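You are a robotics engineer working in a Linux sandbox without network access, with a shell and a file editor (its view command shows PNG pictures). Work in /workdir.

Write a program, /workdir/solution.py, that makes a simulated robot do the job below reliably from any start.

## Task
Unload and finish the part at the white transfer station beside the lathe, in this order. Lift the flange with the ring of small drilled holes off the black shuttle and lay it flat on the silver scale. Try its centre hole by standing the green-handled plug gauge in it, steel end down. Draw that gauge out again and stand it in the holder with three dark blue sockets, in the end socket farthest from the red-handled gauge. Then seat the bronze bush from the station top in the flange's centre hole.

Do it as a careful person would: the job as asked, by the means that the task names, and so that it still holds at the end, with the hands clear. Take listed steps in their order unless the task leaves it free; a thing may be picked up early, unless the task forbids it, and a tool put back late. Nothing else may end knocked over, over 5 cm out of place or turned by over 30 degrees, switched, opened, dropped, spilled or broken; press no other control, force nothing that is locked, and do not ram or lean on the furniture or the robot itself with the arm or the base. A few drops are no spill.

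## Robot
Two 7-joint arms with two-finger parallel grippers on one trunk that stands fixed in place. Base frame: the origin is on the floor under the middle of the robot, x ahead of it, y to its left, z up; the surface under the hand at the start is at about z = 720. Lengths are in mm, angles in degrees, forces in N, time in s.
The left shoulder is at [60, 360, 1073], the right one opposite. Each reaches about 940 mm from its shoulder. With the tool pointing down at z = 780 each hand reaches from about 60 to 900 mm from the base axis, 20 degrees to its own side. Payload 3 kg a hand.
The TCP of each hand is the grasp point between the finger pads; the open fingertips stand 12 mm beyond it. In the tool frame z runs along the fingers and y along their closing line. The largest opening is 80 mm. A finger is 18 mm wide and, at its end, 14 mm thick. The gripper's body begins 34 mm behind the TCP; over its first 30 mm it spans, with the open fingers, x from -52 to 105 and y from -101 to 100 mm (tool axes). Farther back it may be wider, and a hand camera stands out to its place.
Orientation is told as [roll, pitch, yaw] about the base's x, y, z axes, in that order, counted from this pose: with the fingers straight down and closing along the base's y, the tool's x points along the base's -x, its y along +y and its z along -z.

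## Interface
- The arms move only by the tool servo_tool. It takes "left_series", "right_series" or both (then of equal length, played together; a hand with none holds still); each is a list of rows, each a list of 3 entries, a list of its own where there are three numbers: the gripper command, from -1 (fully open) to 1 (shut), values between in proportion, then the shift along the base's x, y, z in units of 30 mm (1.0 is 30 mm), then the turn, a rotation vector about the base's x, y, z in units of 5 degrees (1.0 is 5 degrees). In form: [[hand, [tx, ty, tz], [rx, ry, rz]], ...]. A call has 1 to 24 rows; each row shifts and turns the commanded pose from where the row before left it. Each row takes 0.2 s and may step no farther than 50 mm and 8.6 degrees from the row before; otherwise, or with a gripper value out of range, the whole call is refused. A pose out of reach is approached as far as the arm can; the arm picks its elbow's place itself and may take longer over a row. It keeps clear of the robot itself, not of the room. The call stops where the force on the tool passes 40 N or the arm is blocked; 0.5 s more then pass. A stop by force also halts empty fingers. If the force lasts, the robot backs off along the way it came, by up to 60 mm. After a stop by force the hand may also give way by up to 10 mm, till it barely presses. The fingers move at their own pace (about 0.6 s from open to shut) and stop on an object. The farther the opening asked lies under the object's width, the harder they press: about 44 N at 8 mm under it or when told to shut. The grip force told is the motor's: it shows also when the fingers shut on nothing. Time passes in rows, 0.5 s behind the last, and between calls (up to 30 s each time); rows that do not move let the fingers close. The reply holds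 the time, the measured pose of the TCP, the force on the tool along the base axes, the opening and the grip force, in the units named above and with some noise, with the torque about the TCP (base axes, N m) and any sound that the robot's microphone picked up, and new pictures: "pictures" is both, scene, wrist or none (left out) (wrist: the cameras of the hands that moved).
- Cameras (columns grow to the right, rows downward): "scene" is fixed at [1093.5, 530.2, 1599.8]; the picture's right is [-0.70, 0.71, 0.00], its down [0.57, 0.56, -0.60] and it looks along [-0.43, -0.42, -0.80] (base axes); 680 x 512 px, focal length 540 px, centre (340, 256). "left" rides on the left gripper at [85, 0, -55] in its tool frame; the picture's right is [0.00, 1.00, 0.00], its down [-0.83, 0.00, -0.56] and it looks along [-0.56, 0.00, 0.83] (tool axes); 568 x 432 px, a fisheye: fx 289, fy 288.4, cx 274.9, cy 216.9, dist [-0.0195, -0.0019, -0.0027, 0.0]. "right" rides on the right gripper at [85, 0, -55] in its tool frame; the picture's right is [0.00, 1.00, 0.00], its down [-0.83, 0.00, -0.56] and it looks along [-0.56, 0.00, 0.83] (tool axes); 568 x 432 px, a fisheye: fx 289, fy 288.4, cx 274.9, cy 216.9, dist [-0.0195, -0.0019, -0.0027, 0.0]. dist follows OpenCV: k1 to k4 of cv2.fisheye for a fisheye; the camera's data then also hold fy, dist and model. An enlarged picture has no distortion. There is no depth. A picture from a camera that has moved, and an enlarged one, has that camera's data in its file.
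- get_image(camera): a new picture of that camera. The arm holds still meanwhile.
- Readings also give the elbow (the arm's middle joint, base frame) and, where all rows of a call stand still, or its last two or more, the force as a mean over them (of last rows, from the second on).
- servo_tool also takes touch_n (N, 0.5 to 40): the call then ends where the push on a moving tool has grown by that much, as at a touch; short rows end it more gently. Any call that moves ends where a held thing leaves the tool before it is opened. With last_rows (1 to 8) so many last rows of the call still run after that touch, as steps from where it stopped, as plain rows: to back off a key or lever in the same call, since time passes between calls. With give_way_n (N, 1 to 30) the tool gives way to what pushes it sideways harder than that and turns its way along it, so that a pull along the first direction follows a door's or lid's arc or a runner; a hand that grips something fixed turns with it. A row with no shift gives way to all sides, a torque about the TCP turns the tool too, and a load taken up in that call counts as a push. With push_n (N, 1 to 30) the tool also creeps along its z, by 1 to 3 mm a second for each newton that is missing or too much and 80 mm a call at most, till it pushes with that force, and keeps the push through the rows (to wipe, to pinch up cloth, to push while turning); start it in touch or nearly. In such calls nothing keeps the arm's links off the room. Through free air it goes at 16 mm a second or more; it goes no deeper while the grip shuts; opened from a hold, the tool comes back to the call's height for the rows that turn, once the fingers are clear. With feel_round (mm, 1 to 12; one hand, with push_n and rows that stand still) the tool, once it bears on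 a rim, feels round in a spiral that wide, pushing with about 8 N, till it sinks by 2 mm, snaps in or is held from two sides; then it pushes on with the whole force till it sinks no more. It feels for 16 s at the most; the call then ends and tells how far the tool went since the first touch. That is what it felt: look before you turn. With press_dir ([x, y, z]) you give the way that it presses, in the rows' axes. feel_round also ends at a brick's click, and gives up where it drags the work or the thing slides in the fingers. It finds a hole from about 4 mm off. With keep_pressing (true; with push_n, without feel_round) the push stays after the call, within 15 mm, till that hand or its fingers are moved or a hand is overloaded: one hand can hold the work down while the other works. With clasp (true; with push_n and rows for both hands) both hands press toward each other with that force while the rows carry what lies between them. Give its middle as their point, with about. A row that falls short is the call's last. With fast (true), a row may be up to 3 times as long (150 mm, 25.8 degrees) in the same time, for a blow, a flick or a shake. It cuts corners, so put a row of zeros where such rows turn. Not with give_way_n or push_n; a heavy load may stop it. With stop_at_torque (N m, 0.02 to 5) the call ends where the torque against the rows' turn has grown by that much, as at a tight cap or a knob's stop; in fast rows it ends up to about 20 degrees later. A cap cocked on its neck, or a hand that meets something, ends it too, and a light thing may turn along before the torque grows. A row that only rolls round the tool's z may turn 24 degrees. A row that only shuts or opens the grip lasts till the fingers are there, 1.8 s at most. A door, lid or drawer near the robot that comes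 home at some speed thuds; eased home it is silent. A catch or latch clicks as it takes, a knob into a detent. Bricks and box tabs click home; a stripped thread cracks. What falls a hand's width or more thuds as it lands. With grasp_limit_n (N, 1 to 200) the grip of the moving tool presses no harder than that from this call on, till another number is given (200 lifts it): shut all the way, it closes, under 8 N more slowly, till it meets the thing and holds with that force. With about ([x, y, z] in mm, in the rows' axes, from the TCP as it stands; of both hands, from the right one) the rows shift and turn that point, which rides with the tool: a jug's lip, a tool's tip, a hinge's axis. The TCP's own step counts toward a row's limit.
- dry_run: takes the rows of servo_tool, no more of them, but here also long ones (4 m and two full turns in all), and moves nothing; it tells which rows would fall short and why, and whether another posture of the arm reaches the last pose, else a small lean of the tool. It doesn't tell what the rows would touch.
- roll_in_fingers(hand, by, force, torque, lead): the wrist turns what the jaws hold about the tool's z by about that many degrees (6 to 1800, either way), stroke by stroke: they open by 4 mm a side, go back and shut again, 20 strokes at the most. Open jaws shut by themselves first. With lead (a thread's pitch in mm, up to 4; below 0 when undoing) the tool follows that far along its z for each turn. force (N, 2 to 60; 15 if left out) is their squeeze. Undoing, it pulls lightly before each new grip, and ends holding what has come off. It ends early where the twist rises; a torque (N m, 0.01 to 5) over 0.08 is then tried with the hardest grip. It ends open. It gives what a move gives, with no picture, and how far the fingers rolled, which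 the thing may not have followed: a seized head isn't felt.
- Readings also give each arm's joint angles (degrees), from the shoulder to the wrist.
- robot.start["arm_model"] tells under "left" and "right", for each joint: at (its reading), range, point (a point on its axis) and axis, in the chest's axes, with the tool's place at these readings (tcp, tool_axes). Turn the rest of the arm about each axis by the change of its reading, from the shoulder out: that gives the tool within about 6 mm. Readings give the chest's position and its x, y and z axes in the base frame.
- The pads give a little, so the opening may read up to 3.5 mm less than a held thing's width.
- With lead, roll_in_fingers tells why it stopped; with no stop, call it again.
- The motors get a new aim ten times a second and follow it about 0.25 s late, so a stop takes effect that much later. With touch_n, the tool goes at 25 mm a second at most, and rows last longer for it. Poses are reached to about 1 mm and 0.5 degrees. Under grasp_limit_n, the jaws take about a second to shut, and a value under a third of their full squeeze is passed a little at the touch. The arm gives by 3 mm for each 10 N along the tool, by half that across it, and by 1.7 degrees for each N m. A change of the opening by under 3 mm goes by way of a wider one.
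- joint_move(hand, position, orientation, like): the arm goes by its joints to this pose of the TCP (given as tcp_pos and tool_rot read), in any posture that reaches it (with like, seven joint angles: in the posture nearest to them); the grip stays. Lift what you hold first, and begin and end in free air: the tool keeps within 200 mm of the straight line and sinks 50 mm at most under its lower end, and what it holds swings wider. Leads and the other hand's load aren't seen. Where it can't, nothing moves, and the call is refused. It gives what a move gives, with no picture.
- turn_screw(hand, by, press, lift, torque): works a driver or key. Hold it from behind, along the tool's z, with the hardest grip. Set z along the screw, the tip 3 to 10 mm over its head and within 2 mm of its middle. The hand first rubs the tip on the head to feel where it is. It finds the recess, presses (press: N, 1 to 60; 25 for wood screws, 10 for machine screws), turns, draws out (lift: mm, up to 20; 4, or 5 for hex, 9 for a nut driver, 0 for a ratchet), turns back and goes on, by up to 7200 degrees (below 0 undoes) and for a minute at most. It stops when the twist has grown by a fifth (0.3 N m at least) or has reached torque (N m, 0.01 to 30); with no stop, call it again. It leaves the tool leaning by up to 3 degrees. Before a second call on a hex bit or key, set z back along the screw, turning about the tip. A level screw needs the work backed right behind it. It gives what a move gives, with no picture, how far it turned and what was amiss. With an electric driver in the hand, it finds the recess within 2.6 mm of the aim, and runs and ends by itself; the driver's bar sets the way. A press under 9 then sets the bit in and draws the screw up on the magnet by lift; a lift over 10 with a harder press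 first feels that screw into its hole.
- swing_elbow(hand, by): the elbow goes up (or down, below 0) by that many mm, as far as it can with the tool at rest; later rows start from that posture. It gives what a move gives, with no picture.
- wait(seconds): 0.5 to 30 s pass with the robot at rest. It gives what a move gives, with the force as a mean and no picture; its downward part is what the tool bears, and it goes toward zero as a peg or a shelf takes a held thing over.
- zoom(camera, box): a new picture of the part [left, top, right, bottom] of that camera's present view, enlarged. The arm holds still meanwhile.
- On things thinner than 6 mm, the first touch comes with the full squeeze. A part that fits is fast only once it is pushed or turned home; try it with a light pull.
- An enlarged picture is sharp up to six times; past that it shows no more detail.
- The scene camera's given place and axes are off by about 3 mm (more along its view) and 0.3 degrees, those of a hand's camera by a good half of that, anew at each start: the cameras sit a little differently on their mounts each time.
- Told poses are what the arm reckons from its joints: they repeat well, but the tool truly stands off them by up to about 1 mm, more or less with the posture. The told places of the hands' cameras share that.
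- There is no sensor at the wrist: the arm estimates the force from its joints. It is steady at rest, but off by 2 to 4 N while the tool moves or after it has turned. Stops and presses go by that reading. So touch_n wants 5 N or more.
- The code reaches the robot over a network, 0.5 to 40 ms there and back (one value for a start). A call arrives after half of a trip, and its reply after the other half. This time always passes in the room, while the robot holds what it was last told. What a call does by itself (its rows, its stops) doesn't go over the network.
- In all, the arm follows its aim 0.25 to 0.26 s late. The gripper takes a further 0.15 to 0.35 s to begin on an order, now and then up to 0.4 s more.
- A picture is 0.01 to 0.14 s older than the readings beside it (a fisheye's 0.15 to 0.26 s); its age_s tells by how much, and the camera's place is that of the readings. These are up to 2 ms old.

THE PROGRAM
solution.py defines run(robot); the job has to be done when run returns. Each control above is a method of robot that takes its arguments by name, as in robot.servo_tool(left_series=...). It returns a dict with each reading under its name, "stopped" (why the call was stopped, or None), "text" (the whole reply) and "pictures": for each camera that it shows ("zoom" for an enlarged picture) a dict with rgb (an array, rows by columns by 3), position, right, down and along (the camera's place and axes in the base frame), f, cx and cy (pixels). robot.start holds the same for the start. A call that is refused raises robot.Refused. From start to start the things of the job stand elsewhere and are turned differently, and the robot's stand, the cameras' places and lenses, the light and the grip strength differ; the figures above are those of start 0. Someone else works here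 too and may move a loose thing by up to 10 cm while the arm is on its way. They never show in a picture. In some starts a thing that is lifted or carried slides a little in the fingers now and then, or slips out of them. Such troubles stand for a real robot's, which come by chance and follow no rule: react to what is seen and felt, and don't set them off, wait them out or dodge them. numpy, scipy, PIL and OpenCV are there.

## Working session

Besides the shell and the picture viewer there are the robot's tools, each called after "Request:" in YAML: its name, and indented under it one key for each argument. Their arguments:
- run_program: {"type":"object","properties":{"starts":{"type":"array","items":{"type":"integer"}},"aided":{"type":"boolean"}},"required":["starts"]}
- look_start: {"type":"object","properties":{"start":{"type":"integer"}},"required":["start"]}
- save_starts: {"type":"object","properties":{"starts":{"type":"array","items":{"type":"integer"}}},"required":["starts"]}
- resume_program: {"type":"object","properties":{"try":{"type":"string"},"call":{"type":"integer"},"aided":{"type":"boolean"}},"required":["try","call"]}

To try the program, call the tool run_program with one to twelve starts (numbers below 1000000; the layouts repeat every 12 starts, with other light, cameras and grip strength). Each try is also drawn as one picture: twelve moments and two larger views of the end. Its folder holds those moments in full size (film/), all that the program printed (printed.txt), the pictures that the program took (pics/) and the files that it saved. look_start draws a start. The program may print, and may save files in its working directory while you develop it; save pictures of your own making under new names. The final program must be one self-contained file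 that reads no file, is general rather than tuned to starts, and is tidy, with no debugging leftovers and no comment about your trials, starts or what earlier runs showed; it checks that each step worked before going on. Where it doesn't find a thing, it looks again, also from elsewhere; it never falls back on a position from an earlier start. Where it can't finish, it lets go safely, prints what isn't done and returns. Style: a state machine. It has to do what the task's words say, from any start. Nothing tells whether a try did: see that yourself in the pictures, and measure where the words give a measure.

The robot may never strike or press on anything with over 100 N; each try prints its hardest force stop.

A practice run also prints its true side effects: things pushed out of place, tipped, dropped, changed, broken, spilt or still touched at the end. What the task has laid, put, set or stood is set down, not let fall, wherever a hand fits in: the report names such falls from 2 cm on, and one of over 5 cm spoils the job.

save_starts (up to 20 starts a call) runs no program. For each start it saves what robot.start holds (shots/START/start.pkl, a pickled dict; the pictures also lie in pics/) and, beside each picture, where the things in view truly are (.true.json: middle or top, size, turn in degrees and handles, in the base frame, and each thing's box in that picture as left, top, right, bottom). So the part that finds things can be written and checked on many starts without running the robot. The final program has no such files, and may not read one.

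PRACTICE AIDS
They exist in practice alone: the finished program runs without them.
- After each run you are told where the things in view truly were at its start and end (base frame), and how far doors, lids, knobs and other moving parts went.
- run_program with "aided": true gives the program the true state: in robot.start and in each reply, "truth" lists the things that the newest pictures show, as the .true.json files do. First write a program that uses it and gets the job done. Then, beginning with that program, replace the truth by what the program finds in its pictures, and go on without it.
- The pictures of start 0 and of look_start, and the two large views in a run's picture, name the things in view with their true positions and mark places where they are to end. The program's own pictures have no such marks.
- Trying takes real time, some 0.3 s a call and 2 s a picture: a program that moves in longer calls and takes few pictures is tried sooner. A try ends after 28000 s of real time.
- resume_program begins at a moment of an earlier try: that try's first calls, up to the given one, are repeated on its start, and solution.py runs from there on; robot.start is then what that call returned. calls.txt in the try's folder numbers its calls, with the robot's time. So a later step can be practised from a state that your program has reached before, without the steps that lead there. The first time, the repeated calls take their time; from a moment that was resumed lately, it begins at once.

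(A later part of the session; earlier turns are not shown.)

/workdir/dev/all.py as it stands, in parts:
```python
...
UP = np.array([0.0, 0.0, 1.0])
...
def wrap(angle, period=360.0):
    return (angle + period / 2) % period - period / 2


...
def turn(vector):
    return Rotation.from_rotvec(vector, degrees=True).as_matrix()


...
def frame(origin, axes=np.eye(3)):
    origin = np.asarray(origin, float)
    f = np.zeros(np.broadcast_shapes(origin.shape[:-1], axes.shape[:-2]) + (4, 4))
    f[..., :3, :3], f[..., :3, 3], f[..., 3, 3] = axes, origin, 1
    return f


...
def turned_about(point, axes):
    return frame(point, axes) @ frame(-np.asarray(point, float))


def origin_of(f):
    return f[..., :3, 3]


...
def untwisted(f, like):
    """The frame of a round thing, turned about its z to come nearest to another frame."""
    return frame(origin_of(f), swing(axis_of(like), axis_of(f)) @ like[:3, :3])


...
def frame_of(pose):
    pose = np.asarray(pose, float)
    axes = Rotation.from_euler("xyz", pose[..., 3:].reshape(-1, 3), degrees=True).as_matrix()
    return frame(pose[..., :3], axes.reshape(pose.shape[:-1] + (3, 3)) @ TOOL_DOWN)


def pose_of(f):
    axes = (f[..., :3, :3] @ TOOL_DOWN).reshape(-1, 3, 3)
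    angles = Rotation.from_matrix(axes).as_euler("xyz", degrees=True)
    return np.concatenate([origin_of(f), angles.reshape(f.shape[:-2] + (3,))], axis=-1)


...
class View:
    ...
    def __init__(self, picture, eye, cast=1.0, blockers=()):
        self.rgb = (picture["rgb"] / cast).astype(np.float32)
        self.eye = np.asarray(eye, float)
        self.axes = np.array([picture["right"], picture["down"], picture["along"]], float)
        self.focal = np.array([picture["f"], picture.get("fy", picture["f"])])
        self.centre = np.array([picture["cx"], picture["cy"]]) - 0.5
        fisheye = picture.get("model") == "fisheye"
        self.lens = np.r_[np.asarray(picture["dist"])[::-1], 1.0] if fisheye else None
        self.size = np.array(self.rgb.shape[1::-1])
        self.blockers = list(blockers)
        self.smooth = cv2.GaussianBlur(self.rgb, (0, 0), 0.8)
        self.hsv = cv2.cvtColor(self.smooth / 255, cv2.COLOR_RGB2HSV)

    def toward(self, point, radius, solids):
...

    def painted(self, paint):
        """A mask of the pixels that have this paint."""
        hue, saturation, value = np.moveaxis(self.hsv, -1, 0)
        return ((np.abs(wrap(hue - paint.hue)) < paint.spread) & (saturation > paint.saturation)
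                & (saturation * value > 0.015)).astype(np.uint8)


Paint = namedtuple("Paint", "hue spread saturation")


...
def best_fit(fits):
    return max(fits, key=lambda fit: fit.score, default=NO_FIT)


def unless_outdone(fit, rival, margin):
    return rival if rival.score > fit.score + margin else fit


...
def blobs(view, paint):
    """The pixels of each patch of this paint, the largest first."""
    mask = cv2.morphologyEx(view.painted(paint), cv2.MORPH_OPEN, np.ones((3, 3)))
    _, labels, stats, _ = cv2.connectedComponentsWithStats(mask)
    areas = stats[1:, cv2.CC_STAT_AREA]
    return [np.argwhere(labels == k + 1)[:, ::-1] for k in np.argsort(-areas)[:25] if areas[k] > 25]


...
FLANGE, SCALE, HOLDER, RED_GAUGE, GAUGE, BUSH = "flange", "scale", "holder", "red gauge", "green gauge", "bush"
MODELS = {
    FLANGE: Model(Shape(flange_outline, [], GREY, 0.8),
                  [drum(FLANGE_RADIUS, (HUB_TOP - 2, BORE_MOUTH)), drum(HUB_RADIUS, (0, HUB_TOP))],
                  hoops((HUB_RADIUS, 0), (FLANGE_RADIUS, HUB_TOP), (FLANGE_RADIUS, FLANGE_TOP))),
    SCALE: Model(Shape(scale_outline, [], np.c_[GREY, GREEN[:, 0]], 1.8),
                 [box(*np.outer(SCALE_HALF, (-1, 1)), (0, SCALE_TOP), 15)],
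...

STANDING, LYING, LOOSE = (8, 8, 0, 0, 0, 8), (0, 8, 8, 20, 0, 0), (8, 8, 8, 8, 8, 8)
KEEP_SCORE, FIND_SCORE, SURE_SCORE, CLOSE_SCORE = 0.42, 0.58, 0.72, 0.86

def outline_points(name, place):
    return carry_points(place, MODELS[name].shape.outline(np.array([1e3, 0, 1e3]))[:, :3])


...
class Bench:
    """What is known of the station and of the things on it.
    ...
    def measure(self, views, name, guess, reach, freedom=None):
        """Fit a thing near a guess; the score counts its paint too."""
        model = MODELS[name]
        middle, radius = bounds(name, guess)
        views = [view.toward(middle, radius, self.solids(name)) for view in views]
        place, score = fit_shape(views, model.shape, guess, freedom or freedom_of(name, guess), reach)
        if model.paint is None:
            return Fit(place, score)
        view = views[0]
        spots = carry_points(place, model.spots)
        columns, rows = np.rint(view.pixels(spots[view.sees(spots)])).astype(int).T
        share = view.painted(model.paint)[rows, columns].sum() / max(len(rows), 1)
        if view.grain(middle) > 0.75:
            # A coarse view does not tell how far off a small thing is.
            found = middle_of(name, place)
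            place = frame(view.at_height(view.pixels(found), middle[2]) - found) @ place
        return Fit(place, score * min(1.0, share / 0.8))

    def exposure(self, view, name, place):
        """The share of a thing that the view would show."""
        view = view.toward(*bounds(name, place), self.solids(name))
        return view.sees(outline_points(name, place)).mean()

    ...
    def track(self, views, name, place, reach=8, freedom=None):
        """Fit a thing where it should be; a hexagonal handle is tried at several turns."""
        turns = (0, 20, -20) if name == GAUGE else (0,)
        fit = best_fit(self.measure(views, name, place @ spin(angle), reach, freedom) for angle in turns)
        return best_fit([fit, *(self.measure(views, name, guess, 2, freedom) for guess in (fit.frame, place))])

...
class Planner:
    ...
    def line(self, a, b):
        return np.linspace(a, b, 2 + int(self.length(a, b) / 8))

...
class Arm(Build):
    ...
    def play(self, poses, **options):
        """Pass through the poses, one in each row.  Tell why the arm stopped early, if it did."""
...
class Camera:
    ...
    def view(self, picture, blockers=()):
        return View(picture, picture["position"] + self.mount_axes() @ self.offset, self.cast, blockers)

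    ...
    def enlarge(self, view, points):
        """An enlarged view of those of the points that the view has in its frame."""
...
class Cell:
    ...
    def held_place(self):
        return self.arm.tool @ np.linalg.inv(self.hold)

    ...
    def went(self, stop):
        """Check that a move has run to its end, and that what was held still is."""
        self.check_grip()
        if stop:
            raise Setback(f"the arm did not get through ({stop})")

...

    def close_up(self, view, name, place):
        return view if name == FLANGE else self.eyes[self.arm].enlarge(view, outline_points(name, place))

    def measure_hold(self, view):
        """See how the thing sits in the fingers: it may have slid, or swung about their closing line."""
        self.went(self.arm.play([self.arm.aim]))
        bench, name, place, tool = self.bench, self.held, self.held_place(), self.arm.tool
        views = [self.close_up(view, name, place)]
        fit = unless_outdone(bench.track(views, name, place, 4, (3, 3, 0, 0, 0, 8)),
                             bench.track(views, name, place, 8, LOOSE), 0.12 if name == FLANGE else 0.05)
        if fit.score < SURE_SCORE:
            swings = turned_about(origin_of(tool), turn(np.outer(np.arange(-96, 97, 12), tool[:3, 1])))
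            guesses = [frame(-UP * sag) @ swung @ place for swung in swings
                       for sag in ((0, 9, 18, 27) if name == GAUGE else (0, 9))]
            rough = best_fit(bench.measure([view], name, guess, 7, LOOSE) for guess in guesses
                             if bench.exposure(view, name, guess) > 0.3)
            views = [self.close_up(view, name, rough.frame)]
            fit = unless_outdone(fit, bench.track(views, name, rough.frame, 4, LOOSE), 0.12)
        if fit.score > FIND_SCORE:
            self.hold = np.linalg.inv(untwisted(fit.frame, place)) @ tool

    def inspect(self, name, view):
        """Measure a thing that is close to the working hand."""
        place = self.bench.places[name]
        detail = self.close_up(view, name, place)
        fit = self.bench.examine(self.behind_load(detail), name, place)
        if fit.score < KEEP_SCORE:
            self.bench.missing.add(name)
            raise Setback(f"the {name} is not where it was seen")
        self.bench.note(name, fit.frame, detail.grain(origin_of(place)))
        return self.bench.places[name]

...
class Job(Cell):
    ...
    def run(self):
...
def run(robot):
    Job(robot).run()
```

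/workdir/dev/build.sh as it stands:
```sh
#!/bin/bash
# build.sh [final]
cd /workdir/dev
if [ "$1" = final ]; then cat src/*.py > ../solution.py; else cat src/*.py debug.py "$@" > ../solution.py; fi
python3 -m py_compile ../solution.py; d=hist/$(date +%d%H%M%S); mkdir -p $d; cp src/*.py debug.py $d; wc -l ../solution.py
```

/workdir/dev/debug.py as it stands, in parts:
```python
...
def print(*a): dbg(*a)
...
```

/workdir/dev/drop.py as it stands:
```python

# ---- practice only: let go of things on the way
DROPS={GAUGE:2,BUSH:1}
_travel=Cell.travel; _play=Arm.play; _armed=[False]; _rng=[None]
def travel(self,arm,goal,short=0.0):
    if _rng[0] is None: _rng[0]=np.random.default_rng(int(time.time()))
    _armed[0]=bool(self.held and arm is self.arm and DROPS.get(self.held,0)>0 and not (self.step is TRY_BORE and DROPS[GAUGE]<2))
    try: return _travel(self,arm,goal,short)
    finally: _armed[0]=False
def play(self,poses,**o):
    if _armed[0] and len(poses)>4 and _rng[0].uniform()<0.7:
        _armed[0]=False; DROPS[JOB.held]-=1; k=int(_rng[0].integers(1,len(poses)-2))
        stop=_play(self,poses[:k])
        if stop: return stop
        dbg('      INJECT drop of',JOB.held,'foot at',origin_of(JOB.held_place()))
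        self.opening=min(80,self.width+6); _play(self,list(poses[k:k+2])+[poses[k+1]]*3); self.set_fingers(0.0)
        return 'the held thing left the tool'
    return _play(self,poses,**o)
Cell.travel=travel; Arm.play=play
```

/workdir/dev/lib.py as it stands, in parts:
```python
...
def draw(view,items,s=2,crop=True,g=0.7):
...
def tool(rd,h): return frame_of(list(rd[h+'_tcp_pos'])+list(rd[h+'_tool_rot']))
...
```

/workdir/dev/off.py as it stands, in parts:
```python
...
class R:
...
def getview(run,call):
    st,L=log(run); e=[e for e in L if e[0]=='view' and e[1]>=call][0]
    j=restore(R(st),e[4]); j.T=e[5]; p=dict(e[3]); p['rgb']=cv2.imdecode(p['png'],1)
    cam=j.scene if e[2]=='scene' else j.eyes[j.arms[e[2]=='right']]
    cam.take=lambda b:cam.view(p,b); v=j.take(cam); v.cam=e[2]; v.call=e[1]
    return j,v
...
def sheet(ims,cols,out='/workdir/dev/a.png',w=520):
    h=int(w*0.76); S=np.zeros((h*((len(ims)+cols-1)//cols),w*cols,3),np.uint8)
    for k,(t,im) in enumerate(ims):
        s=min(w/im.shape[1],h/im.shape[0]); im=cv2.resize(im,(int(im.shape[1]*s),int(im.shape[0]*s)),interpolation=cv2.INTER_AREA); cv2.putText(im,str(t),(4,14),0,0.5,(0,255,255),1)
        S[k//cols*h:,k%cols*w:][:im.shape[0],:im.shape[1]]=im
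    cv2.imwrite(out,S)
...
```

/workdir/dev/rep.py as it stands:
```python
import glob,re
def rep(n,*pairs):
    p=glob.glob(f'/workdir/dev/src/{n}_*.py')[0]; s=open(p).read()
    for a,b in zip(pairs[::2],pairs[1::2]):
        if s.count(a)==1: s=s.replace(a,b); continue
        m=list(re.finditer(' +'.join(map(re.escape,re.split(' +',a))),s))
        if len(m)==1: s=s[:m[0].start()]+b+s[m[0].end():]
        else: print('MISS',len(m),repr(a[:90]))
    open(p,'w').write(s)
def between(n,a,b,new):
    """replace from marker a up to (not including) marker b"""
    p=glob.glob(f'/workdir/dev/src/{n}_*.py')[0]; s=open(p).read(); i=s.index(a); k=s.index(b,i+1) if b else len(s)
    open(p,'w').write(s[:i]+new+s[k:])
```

```bash
cd /workdir/dev; cat > t31.py <<'E'
from off import *
import cProfile,pstats
j,v=getview('016_start30',98); j.went=lambda s:None; j.arm.play=lambda p:None; j.close_up=lambda v,n,p:v
j.hold=frame_of([0,0,92,0,20,0]); 
m0=Bench.measure; R=[]
def m(*a,**k):
    r=m0(*a,**k); R.append(r); return r
Bench.measure=m
cProfile.run('j.measure_hold(v)','/tmp/p'); pstats.Stats('/tmp/p').sort_stats('cumtime').print_stats(12); print(pose_of(j.hold))
R.sort(key=lambda f:-f.score); ims=[]
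for f in R[:3]: print(f.score,pose_of(np.linalg.inv(f.frame)@j.arm.tool)); ims.append(('%.2f'%f.score,draw(v,[(MODELS[GAUGE].shape,f.frame)],3)))
for c in (100,106):
    j2,z=getview('016_start30',c); f=j.bench.track([z],GAUGE,j2.arm.tool@np.linalg.inv(frame_of([1.6,-1.7,114.5,-0.7,8.1,0])),4,LOOSE); ims.append(('%.2f'%f.score,draw(z,[(MODELS[GAUGE].shape,f.frame)],1)))
f=j.bench.track([v],GAUGE,j.arm.tool@np.linalg.inv(frame_of([1.6,-1.7,114.5,-0.7,8.1,0])),4,LOOSE); ims.append(('%.2f'%f.score,draw(v,[(MODELS[GAUGE].shape,f.frame)],3)))
sheet(ims,3)
E
python3 t31.py | grep -v "^$" | cut -c1-150
```

```text
Wed Dec 23 04:18:17 2026    /tmp/p
         2441064 function calls (2438592 primitive calls) in 4.890 seconds
   Ordered by: cumulative time
   List reduced from 217 to 12 due to restriction <12>
   ncalls  tottime  percall  cumtime  percall filename:lineno(function)
        1    0.000    0.000    4.891    4.891 {built-in method builtins.exec}
        1    0.000    0.000    4.891    4.891 <string>:1(<module>)
        1    0.000    0.000    4.891    4.891 /workdir/dev/all.py:1525(measure_hold)
 2663/199    0.002    0.000    4.624    0.023 {built-in method builtins.max}
        7    0.000    0.000    4.624    0.661 /workdir/dev/all.py:299(best_fit)
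       83    0.001    0.000    4.341    0.052 /workdir/dev/t31.py:6(m)
       83    0.005    0.000    4.340    0.052 /workdir/dev/all.py:704(measure)
       69    0.001    0.000    4.225    0.061 /workdir/dev/all.py:1536(<genexpr>)
       83    0.103    0.001    3.556    0.043 /workdir/dev/all.py:344(fit_shape)
      498    0.147    0.000    2.813    0.006 /workdir/dev/all.py:307(match_edges)
      649    0.035    0.000    1.728    0.003 /workdir/dev/all.py:243(sees)
     4308    0.538    0.000    1.625    0.000 /workdir/dev/all.py:126(hides)
[ 0.  0. 92.  0. 20.  0.]
0.5592139158817884 [-11.5   0.8 125.9   0.1   9.4  -1.7]
0.5549865659988121 [-22.1  -8.7 134.6   0.    5.6  24.4]
0.5484486934458814 [ -9.    0.5 124.3   0.4  10.3  -3.7]
```

View /workdir/dev/a.png

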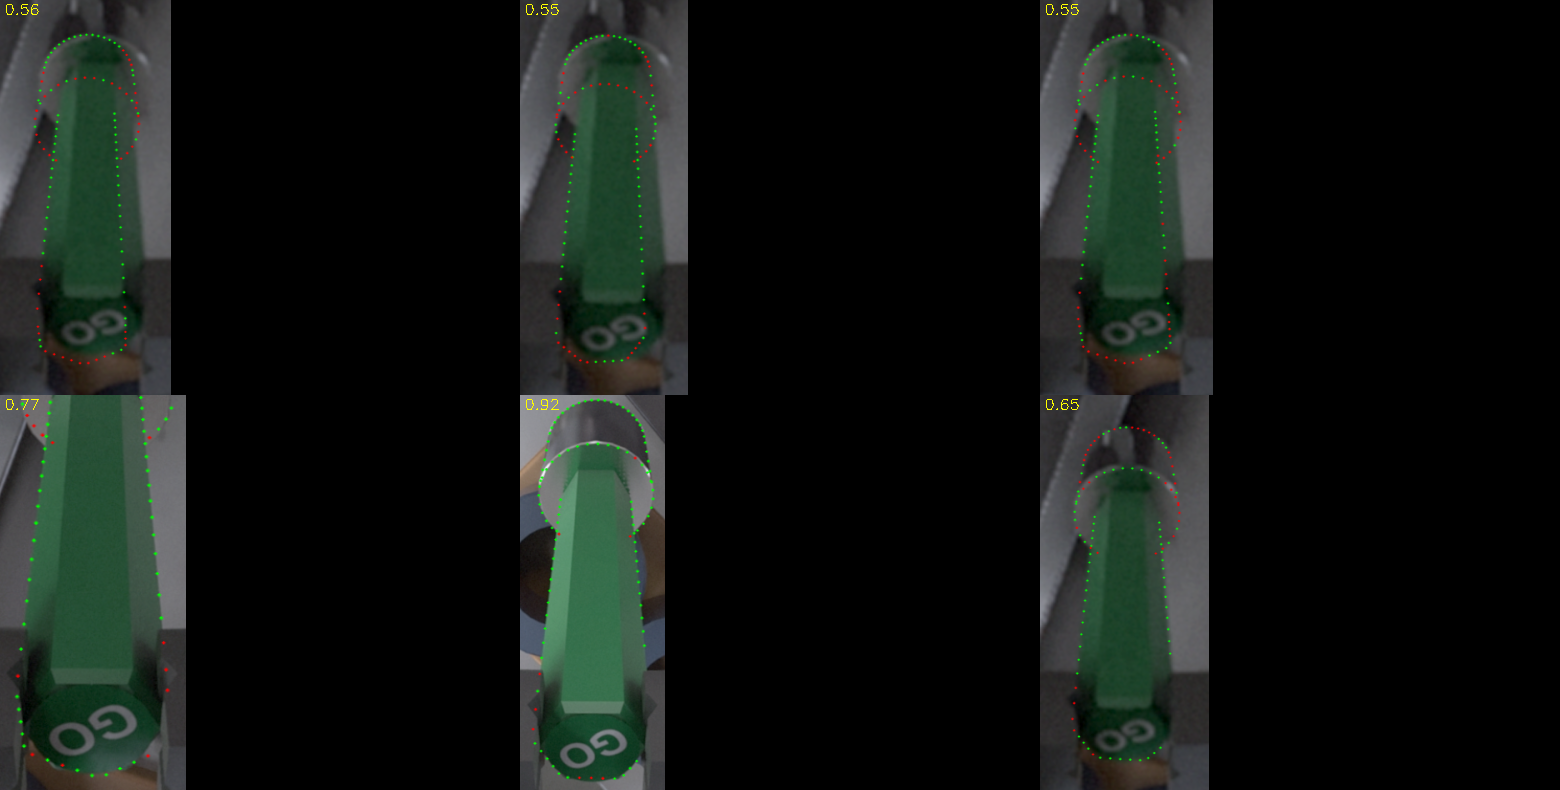

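```bash
cd /workdir/dev; cat > p1.py <<'E'
from rep import *
between(80,'    def close_up','    def inspect','''    def close_up(self, view, name, places):
        if name == FLANGE:
            return view
        return self.eyes[self.arm].enlarge(view, np.vstack([outline_points(name, place) for place in places]))

    def measure_hold(self, view):
        """See how the thing sits in the fingers: it may have slid, or swung about their closing line."""
        self.went(self.arm.play([self.arm.aim]))
        bench, name, place, tool = self.bench, self.held, self.held_place(), self.arm.tool
        views = [self.close_up(view, name, [place])]
        fit = unless_outdone(bench.track(views, name, place, 4, SETTLED),
                             bench.track(views, name, place, 8, LOOSE), 0.12 if name == FLANGE else 0.05)
        for angles, stride in ((range(-24, 25, 8), 7), (range(-96, 97, 12), 12)):
            if fit.score > SURE_SCORE - 0.1 * (stride > 7):
                break
            swings = turned_about(origin_of(tool), turn(np.outer(angles, tool[:3, 1])))
            guesses = [swung @ frame(-UP * sag) @ place for swung in swings
                       for sag in range(0, 30 if name == GAUGE else 14, stride)]
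            views = [self.close_up(view, name, guesses)]
            rough = best_fit(bench.measure(views, name, guess, 5, PINCHED) for guess in guesses
                             if bench.exposure(view, name, guess) > 0.3)
            fit = unless_outdone(fit, bench.track(views, name, rough.frame, 4, LOOSE), 0.1)
        if fit.score > FIND_SCORE:
            self.hold = np.linalg.inv(untwisted(fit.frame, place)) @ tool

''')
rep(80,'self.close_up(view, name, place)','self.close_up(view, name, [place])')
rep(40,'''STANDING, LYING, LOOSE = (8, 8, 0, 0, 0, 8), (0, 8, 8, 20, 0, 0), (8, 8, 8, 8, 8, 8)
''','''# Freedoms: how far a thing may be off its place, along and about its own axes.
STANDING, LYING, LOOSE = (8, 8, 0, 0, 0, 8), (0, 8, 8, 20, 0, 0), (8, 8, 8, 8, 8, 8)
SETTLED, PINCHED = (3, 3, 0, 0, 0, 8), (3, 2, 3, 1, 4, 8)
''')
rep(20,'''        self.hsv = cv2.cvtColor(self.smooth / 255, cv2.COLOR_RGB2HSV)
''','''        self.hsv = cv2.cvtColor(self.smooth / 255, cv2.COLOR_RGB2HSV)
''','''    def painted(self, paint):
        """A mask of the pixels that have this paint."""
        hue, saturation, value = np.moveaxis(self.hsv, -1, 0)
        return ((np.abs(wrap(hue - paint.hue)) < paint.spread) & (saturation > paint.saturation)
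                & (saturation * value > 0.015)).astype(np.uint8)


Paint = namedtuple("Paint", "hue spread saturation")
''','''
class Paint(namedtuple("Paint", "hue spread saturation")):
    def shows(self, hsv):
        hue, saturation, value = np.moveaxis(hsv, -1, 0)
        return ((np.abs(wrap(hue - self.hue)) < self.spread) & (saturation > self.saturation)
                & (saturation * value > 0.015)).astype(np.uint8)
''','view.painted(paint)','paint.shows(view.hsv)')
rep(40,'view.painted(model.paint)[rows, columns].sum()','model.paint.shows(view.hsv[rows, columns]).sum()')
E
python3 p1.py; python3 t31.py | grep -v "^$" | cut -c1-150 | grep -v all.py; bash build.sh drop.py
```

```text
Wed Dec 23 04:18:43 2026    /tmp/p
         1435498 function calls (1434082 primitive calls) in 3.615 seconds
   Ordered by: cumulative time
   List reduced from 223 to 12 due to restriction <12>
   ncalls  tottime  percall  cumtime  percall filename:lineno(function)
        1    0.000    0.000    3.616    3.616 {built-in method builtins.exec}
        1    0.000    0.000    3.615    3.615 <string>:1(<module>)
       50    0.000    0.000    3.259    0.065 /workdir/dev/t31.py:6(m)
 1607/199    0.001    0.000    3.241    0.016 {built-in method builtins.max}
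[  6.9  -2.  111.4  -0.1   9.5  -0. ]
0.6275465039233163 [  6.8  -2.4 111.4  -0.1   9.5  -3.7]
0.6226953000294815 [  6.8  -2.3 111.4  -0.1   9.5  -3.1]
0.6165647646507736 [  6.7  -2.4 111.4  -0.1   9.5  -3.5]
2050 ../solution.py
```

Request:
run_program:
  starts: [37,38,40,42,44,45]
  aided: true

```text
start 37: the program ran to its end; ended at 888 s after 447 calls; force stops 0; side effects: none; picture: runs/017_start37/film.png
truly, at the start (base frame, mm): drilled flange middle [840.0, 149.0, 798.0], turned -90.0 degrees; parts scale middle [783.0, -131.0, 729.0], turned -16.0 degrees; green plug gauge middle [324.0, 179.0, 777.0], turned 142.0 degrees; drilled flange bore top [840.0, 145.0, 783.0], turned -34.0 degrees; left gauge socket top [360.0, 95.0, 728.0], turned -90.0 degrees; bronze bush middle [437.0, -7.0, 734.0], turned 111.0 degrees; socket middle [340.0, 318.0, 734.0], turned -90.0 degrees; shuttle middle [840.0, 150.0, 757.0], slid to 0.0 (shut 0.0, open 340.0); parts scale tare button middle [813.0, -229.0, 739.0], slid to -0.0 (shut 0.0, open 2.0); red plug gauge middle [360.0, -23.0, 785.0], turned -90.0 degrees
truly, at the end (base frame, mm): drilled flange middle [780.0, -130.0, 754.0], turned -131.0 degrees; parts scale middle [783.0, -131.0, 729.0], turned -16.0 degrees; green plug gauge middle [360.0, 95.0, 785.0], turned -89.0 degrees; drilled flange bore top [780.0, -130.0, 738.0], turned -76.0 degrees; left gauge socket top [360.0, 95.0, 728.0], turned -90.0 degrees; bronze bush middle [781.0, -126.0, 774.0], turned -2.0 degrees
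truly, parts that move: shuttle slides from 0 (shut) to 340 (open) mm: 0 at the start, 0 to 0 on the way, 0 at the end; parts scale tare button slides from 0 (shut) to 2 (open) mm: -0 at the start, -0 to -0 on the way, -0 at the end; shuttle valve turns from -40 (shut) to 40 (open) degrees: -40 at the start, -40 to -40 on the way, -40 at the end; station air cock turns from 0 (shut) to 90 (open) degrees: 90 at the start, 90 to 90 on the way, 90 at the end
cpu 257 {'the scale is not where it was seen.': 1, 'the green gauge is not in the fingers.': 2, 'the green gauge does not go down.': 1, 'the bush has slid, or its resting place has moved.': 1, 'the bush is not in the fingers.': 1, 'no hand can take the bush there.': 13} ['Not done: seat the bush in the flange.']

start 38: the program ran to its end; ended at 532 s after 338 calls; force stops 0; side effects: none; picture: runs/017_start38/film.png
truly, at the start (base frame, mm): drilled flange middle [840.0, 49.0, 798.0], turned -90.0 degrees; parts scale middle [797.0, -194.0, 729.0], turned -5.0 degrees; green plug gauge middle [381.0, 72.0, 777.0], turned -24.0 degrees; drilled flange bore top [840.0, 45.0, 783.0], turned -34.0 degrees; left gauge socket top [360.0, -25.0, 728.0], turned -90.0 degrees; bronze bush middle [435.0, -110.0, 734.0], turned 123.0 degrees; red plug gauge middle [360.0, -142.0, 785.0], turned -90.0 degrees; gauge holder middle [360.0, -83.0, 736.0], turned -90.0 degrees; socket middle [340.0, 198.0, 734.0], turned -90.0 degrees; parts scale tare button middle [845.0, -284.0, 739.0], slid to -0.0 (shut 0.0, open 2.0)
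truly, at the end (base frame, mm): drilled flange middle [792.0, -193.0, 754.0], turned -140.0 degrees; parts scale middle [797.0, -194.0, 729.0], turned -4.0 degrees; green plug gauge middle [354.0, -26.0, 785.0], turned -172.0 degrees; drilled flange bore top [792.0, -193.0, 738.0], turned -85.0 degrees; left gauge socket top [355.0, -26.0, 728.0], turned -88.0 degrees; bronze bush middle [792.0, -193.0, 753.0], turned -176.0 degrees
truly, parts that move: parts scale tare button slides from 0 (shut) to 2 (open) mm: -0 at the start, -0 to -0 on the way, -0 at the end; shuttle slides from 0 (shut) to 340 (open) mm: 0 at the start, 0 to 0 on the way, 0 at the end; shuttle valve turns from -40 (shut) to 40 (open) degrees: -40 at the start, -40 to -40 on the way, -40 at the end; station air cock turns from 0 (shut) to 90 (open) degrees: 90 at the start, 90 to 90 on the way, 90 at the end
cpu 96 {'the green gauge is not in the fingers.': 2, 'the fingers met something before they were round the green g': 1, 'the green gauge does not rest where it should.': 1, 'the arm did not get through (stopped in row 12 (right hand):': 1, 'the bush is not in the fingers.': 1} ['The job is done.']

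start 40: the program ran to its end; ended at 409 s after 280 calls; force stops 0; side effects: none; picture: runs/017_start40/film.png
truly, at the start (base frame, mm): drilled flange middle [790.0, -301.0, 798.0], turned -90.0 degrees; parts scale middle [628.0, -551.0, 729.0], turned 62.0 degrees; green plug gauge middle [335.0, -220.0, 777.0], turned 151.0 degrees; drilled flange bore top [790.0, -305.0, 783.0], turned -34.0 degrees; left gauge socket top [310.0, -364.0, 728.0], turned -90.0 degrees; bronze bush middle [444.0, -407.0, 734.0], turned 84.0 degrees; red plug gauge middle [310.0, -481.0, 785.0], turned -90.0 degrees; gauge holder middle [310.0, -422.0, 736.0], turned -90.0 degrees; socket middle [290.0, -140.0, 734.0], turned -90.0 degrees
truly, at the end (base frame, mm): drilled flange middle [625.0, -555.0, 754.0], turned 91.0 degrees; parts scale middle [628.0, -551.0, 729.0], turned 62.0 degrees; green plug gauge middle [308.0, -364.0, 785.0], turned 140.0 degrees; drilled flange bore top [625.0, -555.0, 738.0], turned 146.0 degrees; left gauge socket top [309.0, -364.0, 728.0], turned -90.0 degrees; bronze bush middle [625.0, -555.0, 753.0], turned 128.0 degrees; parts scale tare button middle [730.0, -543.0, 739.0], slid to -0.0 (shut 0.0, open 2.0); red plug gauge middle [310.0, -481.0, 785.0], turned -90.0 degrees; gauge holder middle [310.0, -422.0, 736.0], turned -90.0 degrees
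truly, parts that move: parts scale tare button slides from 0 (shut) to 2 (open) mm: -0 at the start, -0 to -0 on the way, -0 at the end; shuttle slides from 0 (shut) to 340 (open) mm: 0 at the start, 0 to 0 on the way, 0 at the end; station air cock turns from 0 (shut) to 90 (open) degrees: 90 at the start, 90 to 90 on the way, 90 at the end; shuttle valve turns from -40 (shut) to 40 (open) degrees: -40 at the start, -40 to -40 on the way, -40 at the end
cpu 92 {'the green gauge is not in the fingers.': 2, 'the green gauge is not where it was seen.': 9, 'the green gauge or something near it is not where it was see': 1, 'the bush is not in the fingers.': 2} ['The job is done.']

start 42: the program ran to its end; ended at 414 s after 255 calls; force stops 0; side effects: none; picture: runs/017_start42/film.png
truly, at the start (base frame, mm): drilled flange middle [771.0, 346.0, 798.0], turned -45.0 degrees; parts scale middle [882.0, 168.0, 729.0], turned 126.0 degrees; green plug gauge middle [407.0, 35.0, 777.0], turned -46.0 degrees; drilled flange bore top [774.0, 343.0, 783.0], turned 11.0 degrees; left gauge socket top [457.0, -19.0, 728.0], turned -45.0 degrees; bronze bush middle [658.0, -46.0, 734.0], turned 33.0 degrees; red plug gauge middle [540.0, -101.0, 785.0], turned -45.0 degrees; gauge holder middle [498.0, -60.0, 736.0], turned -45.0 degrees
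truly, at the end (base frame, mm): drilled flange middle [882.0, 168.0, 754.0], turned 80.0 degrees; parts scale middle [882.0, 168.0, 729.0], turned 126.0 degrees; green plug gauge middle [458.0, -17.0, 785.0], turned 2.0 degrees; drilled flange bore top [882.0, 168.0, 738.0], turned 135.0 degrees; left gauge socket top [457.0, -19.0, 728.0], turned -45.0 degrees; bronze bush middle [762.0, 49.0, 734.0], turned -145.0 degrees; shuttle middle [771.0, 347.0, 757.0], slid to 0.0 (shut 0.0, open 340.0)
truly, parts that move: shuttle slides from 0 (shut) to 340 (open) mm: 0 at the start, 0 to 0 on the way, 0 at the end; parts scale tare button slides from 0 (shut) to 2 (open) mm: -0 at the start, -0 to -0 on the way, -0 at the end; shuttle valve turns from -40 (shut) to 40 (open) degrees: -40 at the start, -40 to -40 on the way, -40 at the end; station air cock turns from 0 (shut) to 90 (open) degrees: 90 at the start, 90 to 90 on the way, 90 at the end
cpu 72 {'the green gauge is not in the fingers.': 2, 'the bush is not in the fingers.': 1, 'no hand can take the bush there.': 13} ['Not done: seat the bush in the flange.']

start 44: the program ran to its end; ended at 955 s after 453 calls; force stops 0; side effects: bush on the floor; picture: runs/017_start44/film.png
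truly, at the start (base frame, mm): drilled flange middle [840.0, 149.0, 798.0], turned -90.0 degrees; parts scale middle [756.0, -110.0, 729.0], turned 156.0 degrees; green plug gauge middle [357.0, 176.0, 777.0], turned 44.0 degrees; drilled flange bore top [840.0, 145.0, 783.0], turned -34.0 degrees; left gauge socket top [360.0, 106.0, 728.0], turned -90.0 degrees; bronze bush middle [390.0, -195.0, 734.0], turned 70.0 degrees; red plug gauge middle [360.0, -12.0, 785.0], turned -90.0 degrees; gauge holder middle [360.0, 48.0, 736.0], turned -90.0 degrees; socket middle [340.0, 329.0, 734.0], turned -90.0 degrees; parts scale tare button middle [741.0, -9.0, 739.0], slid to -0.0 (shut 0.0, open 2.0)
truly, at the end (base frame, mm): drilled flange middle [756.0, -111.0, 754.0], turned -138.0 degrees; parts scale middle [756.0, -110.0, 729.0], turned 156.0 degrees; green plug gauge middle [359.0, 106.0, 785.0], turned -8.0 degrees; drilled flange bore top [756.0, -111.0, 738.0], turned -83.0 degrees; left gauge socket top [360.0, 106.0, 728.0], turned -90.0 degrees; bronze bush middle [68.0, -739.0, 17.0], turned -26.0 degrees
truly, parts that move: parts scale tare button slides from 0 (shut) to 2 (open) mm: -0 at the start, -0 to -0 on the way, -0 at the end; shuttle slides from 0 (shut) to 340 (open) mm: 0 at the start, 0 to 0.4 on the way, 0.3 at the end; shuttle valve turns from -40 (shut) to 40 (open) degrees: -40 at the start, -40 to -40 on the way, -40 at the end; station air cock turns from 0 (shut) to 90 (open) degrees: 90 at the start, 90 to 90 on the way, 90 at the end
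cpu 315 {'the flange is not in the fingers.': 1, 'the green gauge is not in the fingers.': 3, 'the bush is not in the fingers.': 3, 'the fingers met something before they were round the bush.': 2, 'the bush is not where it was seen.': 1, 'the bush or something near it is not where it was seen.': 1, 'not found: bush.': 4, 'no hand can take the bush there.': 4} ['Not done: seat the bush in the flange.']

start 45: the program ran to its end; ended at 1007 s after 556 calls; force stops 0; side effects: go gauge on the floor; picture: runs/017_start45/film.png
truly, at the start (base frame, mm): drilled flange middle [771.0, 346.0, 798.0], turned -45.0 degrees; parts scale middle [810.0, 101.0, 729.0], turned 109.0 degrees; green plug gauge middle [356.0, 101.0, 777.0], turned 7.0 degrees; drilled flange bore top [774.0, 343.0, 783.0], turned 11.0 degrees; left gauge socket top [468.0, -29.0, 728.0], turned -45.0 degrees; bronze bush middle [603.0, -47.0, 734.0], turned -150.0 degrees; red plug gauge middle [551.0, -112.0, 785.0], turned -45.0 degrees; gauge holder middle [509.0, -70.0, 736.0], turned -45.0 degrees; shuttle middle [770.0, 347.0, 757.0], slid to 0.0 (shut 0.0, open 340.0); socket middle [296.0, 115.0, 734.0], turned -45.0 degrees
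truly, at the end (base frame, mm): drilled flange middle [811.0, 99.0, 754.0], turned 14.0 degrees; parts scale middle [810.0, 101.0, 729.0], turned 109.0 degrees; drilled flange bore top [811.0, 99.0, 738.0], turned 69.0 degrees; left gauge socket top [468.0, -29.0, 728.0], turned -45.0 degrees; bronze bush middle [603.0, -47.0, 734.0], turned -150.0 degrees; shuttle middle [770.0, 347.0, 757.0], slid to 0.0 (shut 0.0, open 340.0)
truly, parts that move: shuttle slides from 0 (shut) to 340 (open) mm: 0 at the start, 0 to 0 on the way, 0 at the end; parts scale tare button slides from 0 (shut) to 2 (open) mm: -0 at the start, -0 to -0 on the way, -0 at the end; station air cock turns from 0 (shut) to 90 (open) degrees: 90 at the start, 90 to 90 on the way, 90 at the end; shuttle valve turns from -40 (shut) to 40 (open) degrees: -40 at the start, -40 to -40 on the way, -40 at the end
cpu 138 {'the green gauge is not in the fingers.': 1, 'not found: green gauge.': 14} ['Not done: stand the green gauge in the f']
```

```bash
cd /workdir; ls; ls dev dev/src; wc -l dev/src/*; ls runs | tail -20
```

```text
__pycache__
dev
pics
runs
shots
solution.py
start0
dev:
a.png
all.py
b.png
base.py
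build.sh
calls.py
cmds.py
debug.py
drop.py
e1.py
falls.pkl
geo.py
hist
lib.py
m0.png
m1.png
mc.py
mc2.py
mkres.py
mont.py
o1.txt
o2.txt
off.py
p1.py
rep.py
resume.py
show.sh
sim.py
src
st.py
t1.py
t10.py
t11.py
t12.py
t13.py
t14.py
t15.py
t16.py
t17.py
t2.py
t20.py
t21.py
t3.py
t30.py
t31.py
t4.py
t5.py
t6.py
t7.py
t8.py
t9.py
tab.py
x1.py
x2.py
x3.py

dev/src:
10_geometry.py
20_vision.py
30_models.py
40_bench.py
50_planning.py
60_robot.py
70_handling.py
80_job.py
  176 dev/src/10_geometry.py
  254 dev/src/20_vision.py
  156 dev/src/30_models.py
  268 dev/src/40_bench.py
  192 dev/src/50_planning.py
  121 dev/src/60_robot.py
  248 dev/src/70_handling.py
  504 dev/src/80_job.py
 1919 total
013_start1
014_start5
015_start11
015_start2
015_start5
016_start24
016_start25
016_start27
016_start28
016_start30
016_start31
016_start32
016_start33
016_start34
017_start37
017_start38
017_start40
017_start42
017_start44
017_start45
```

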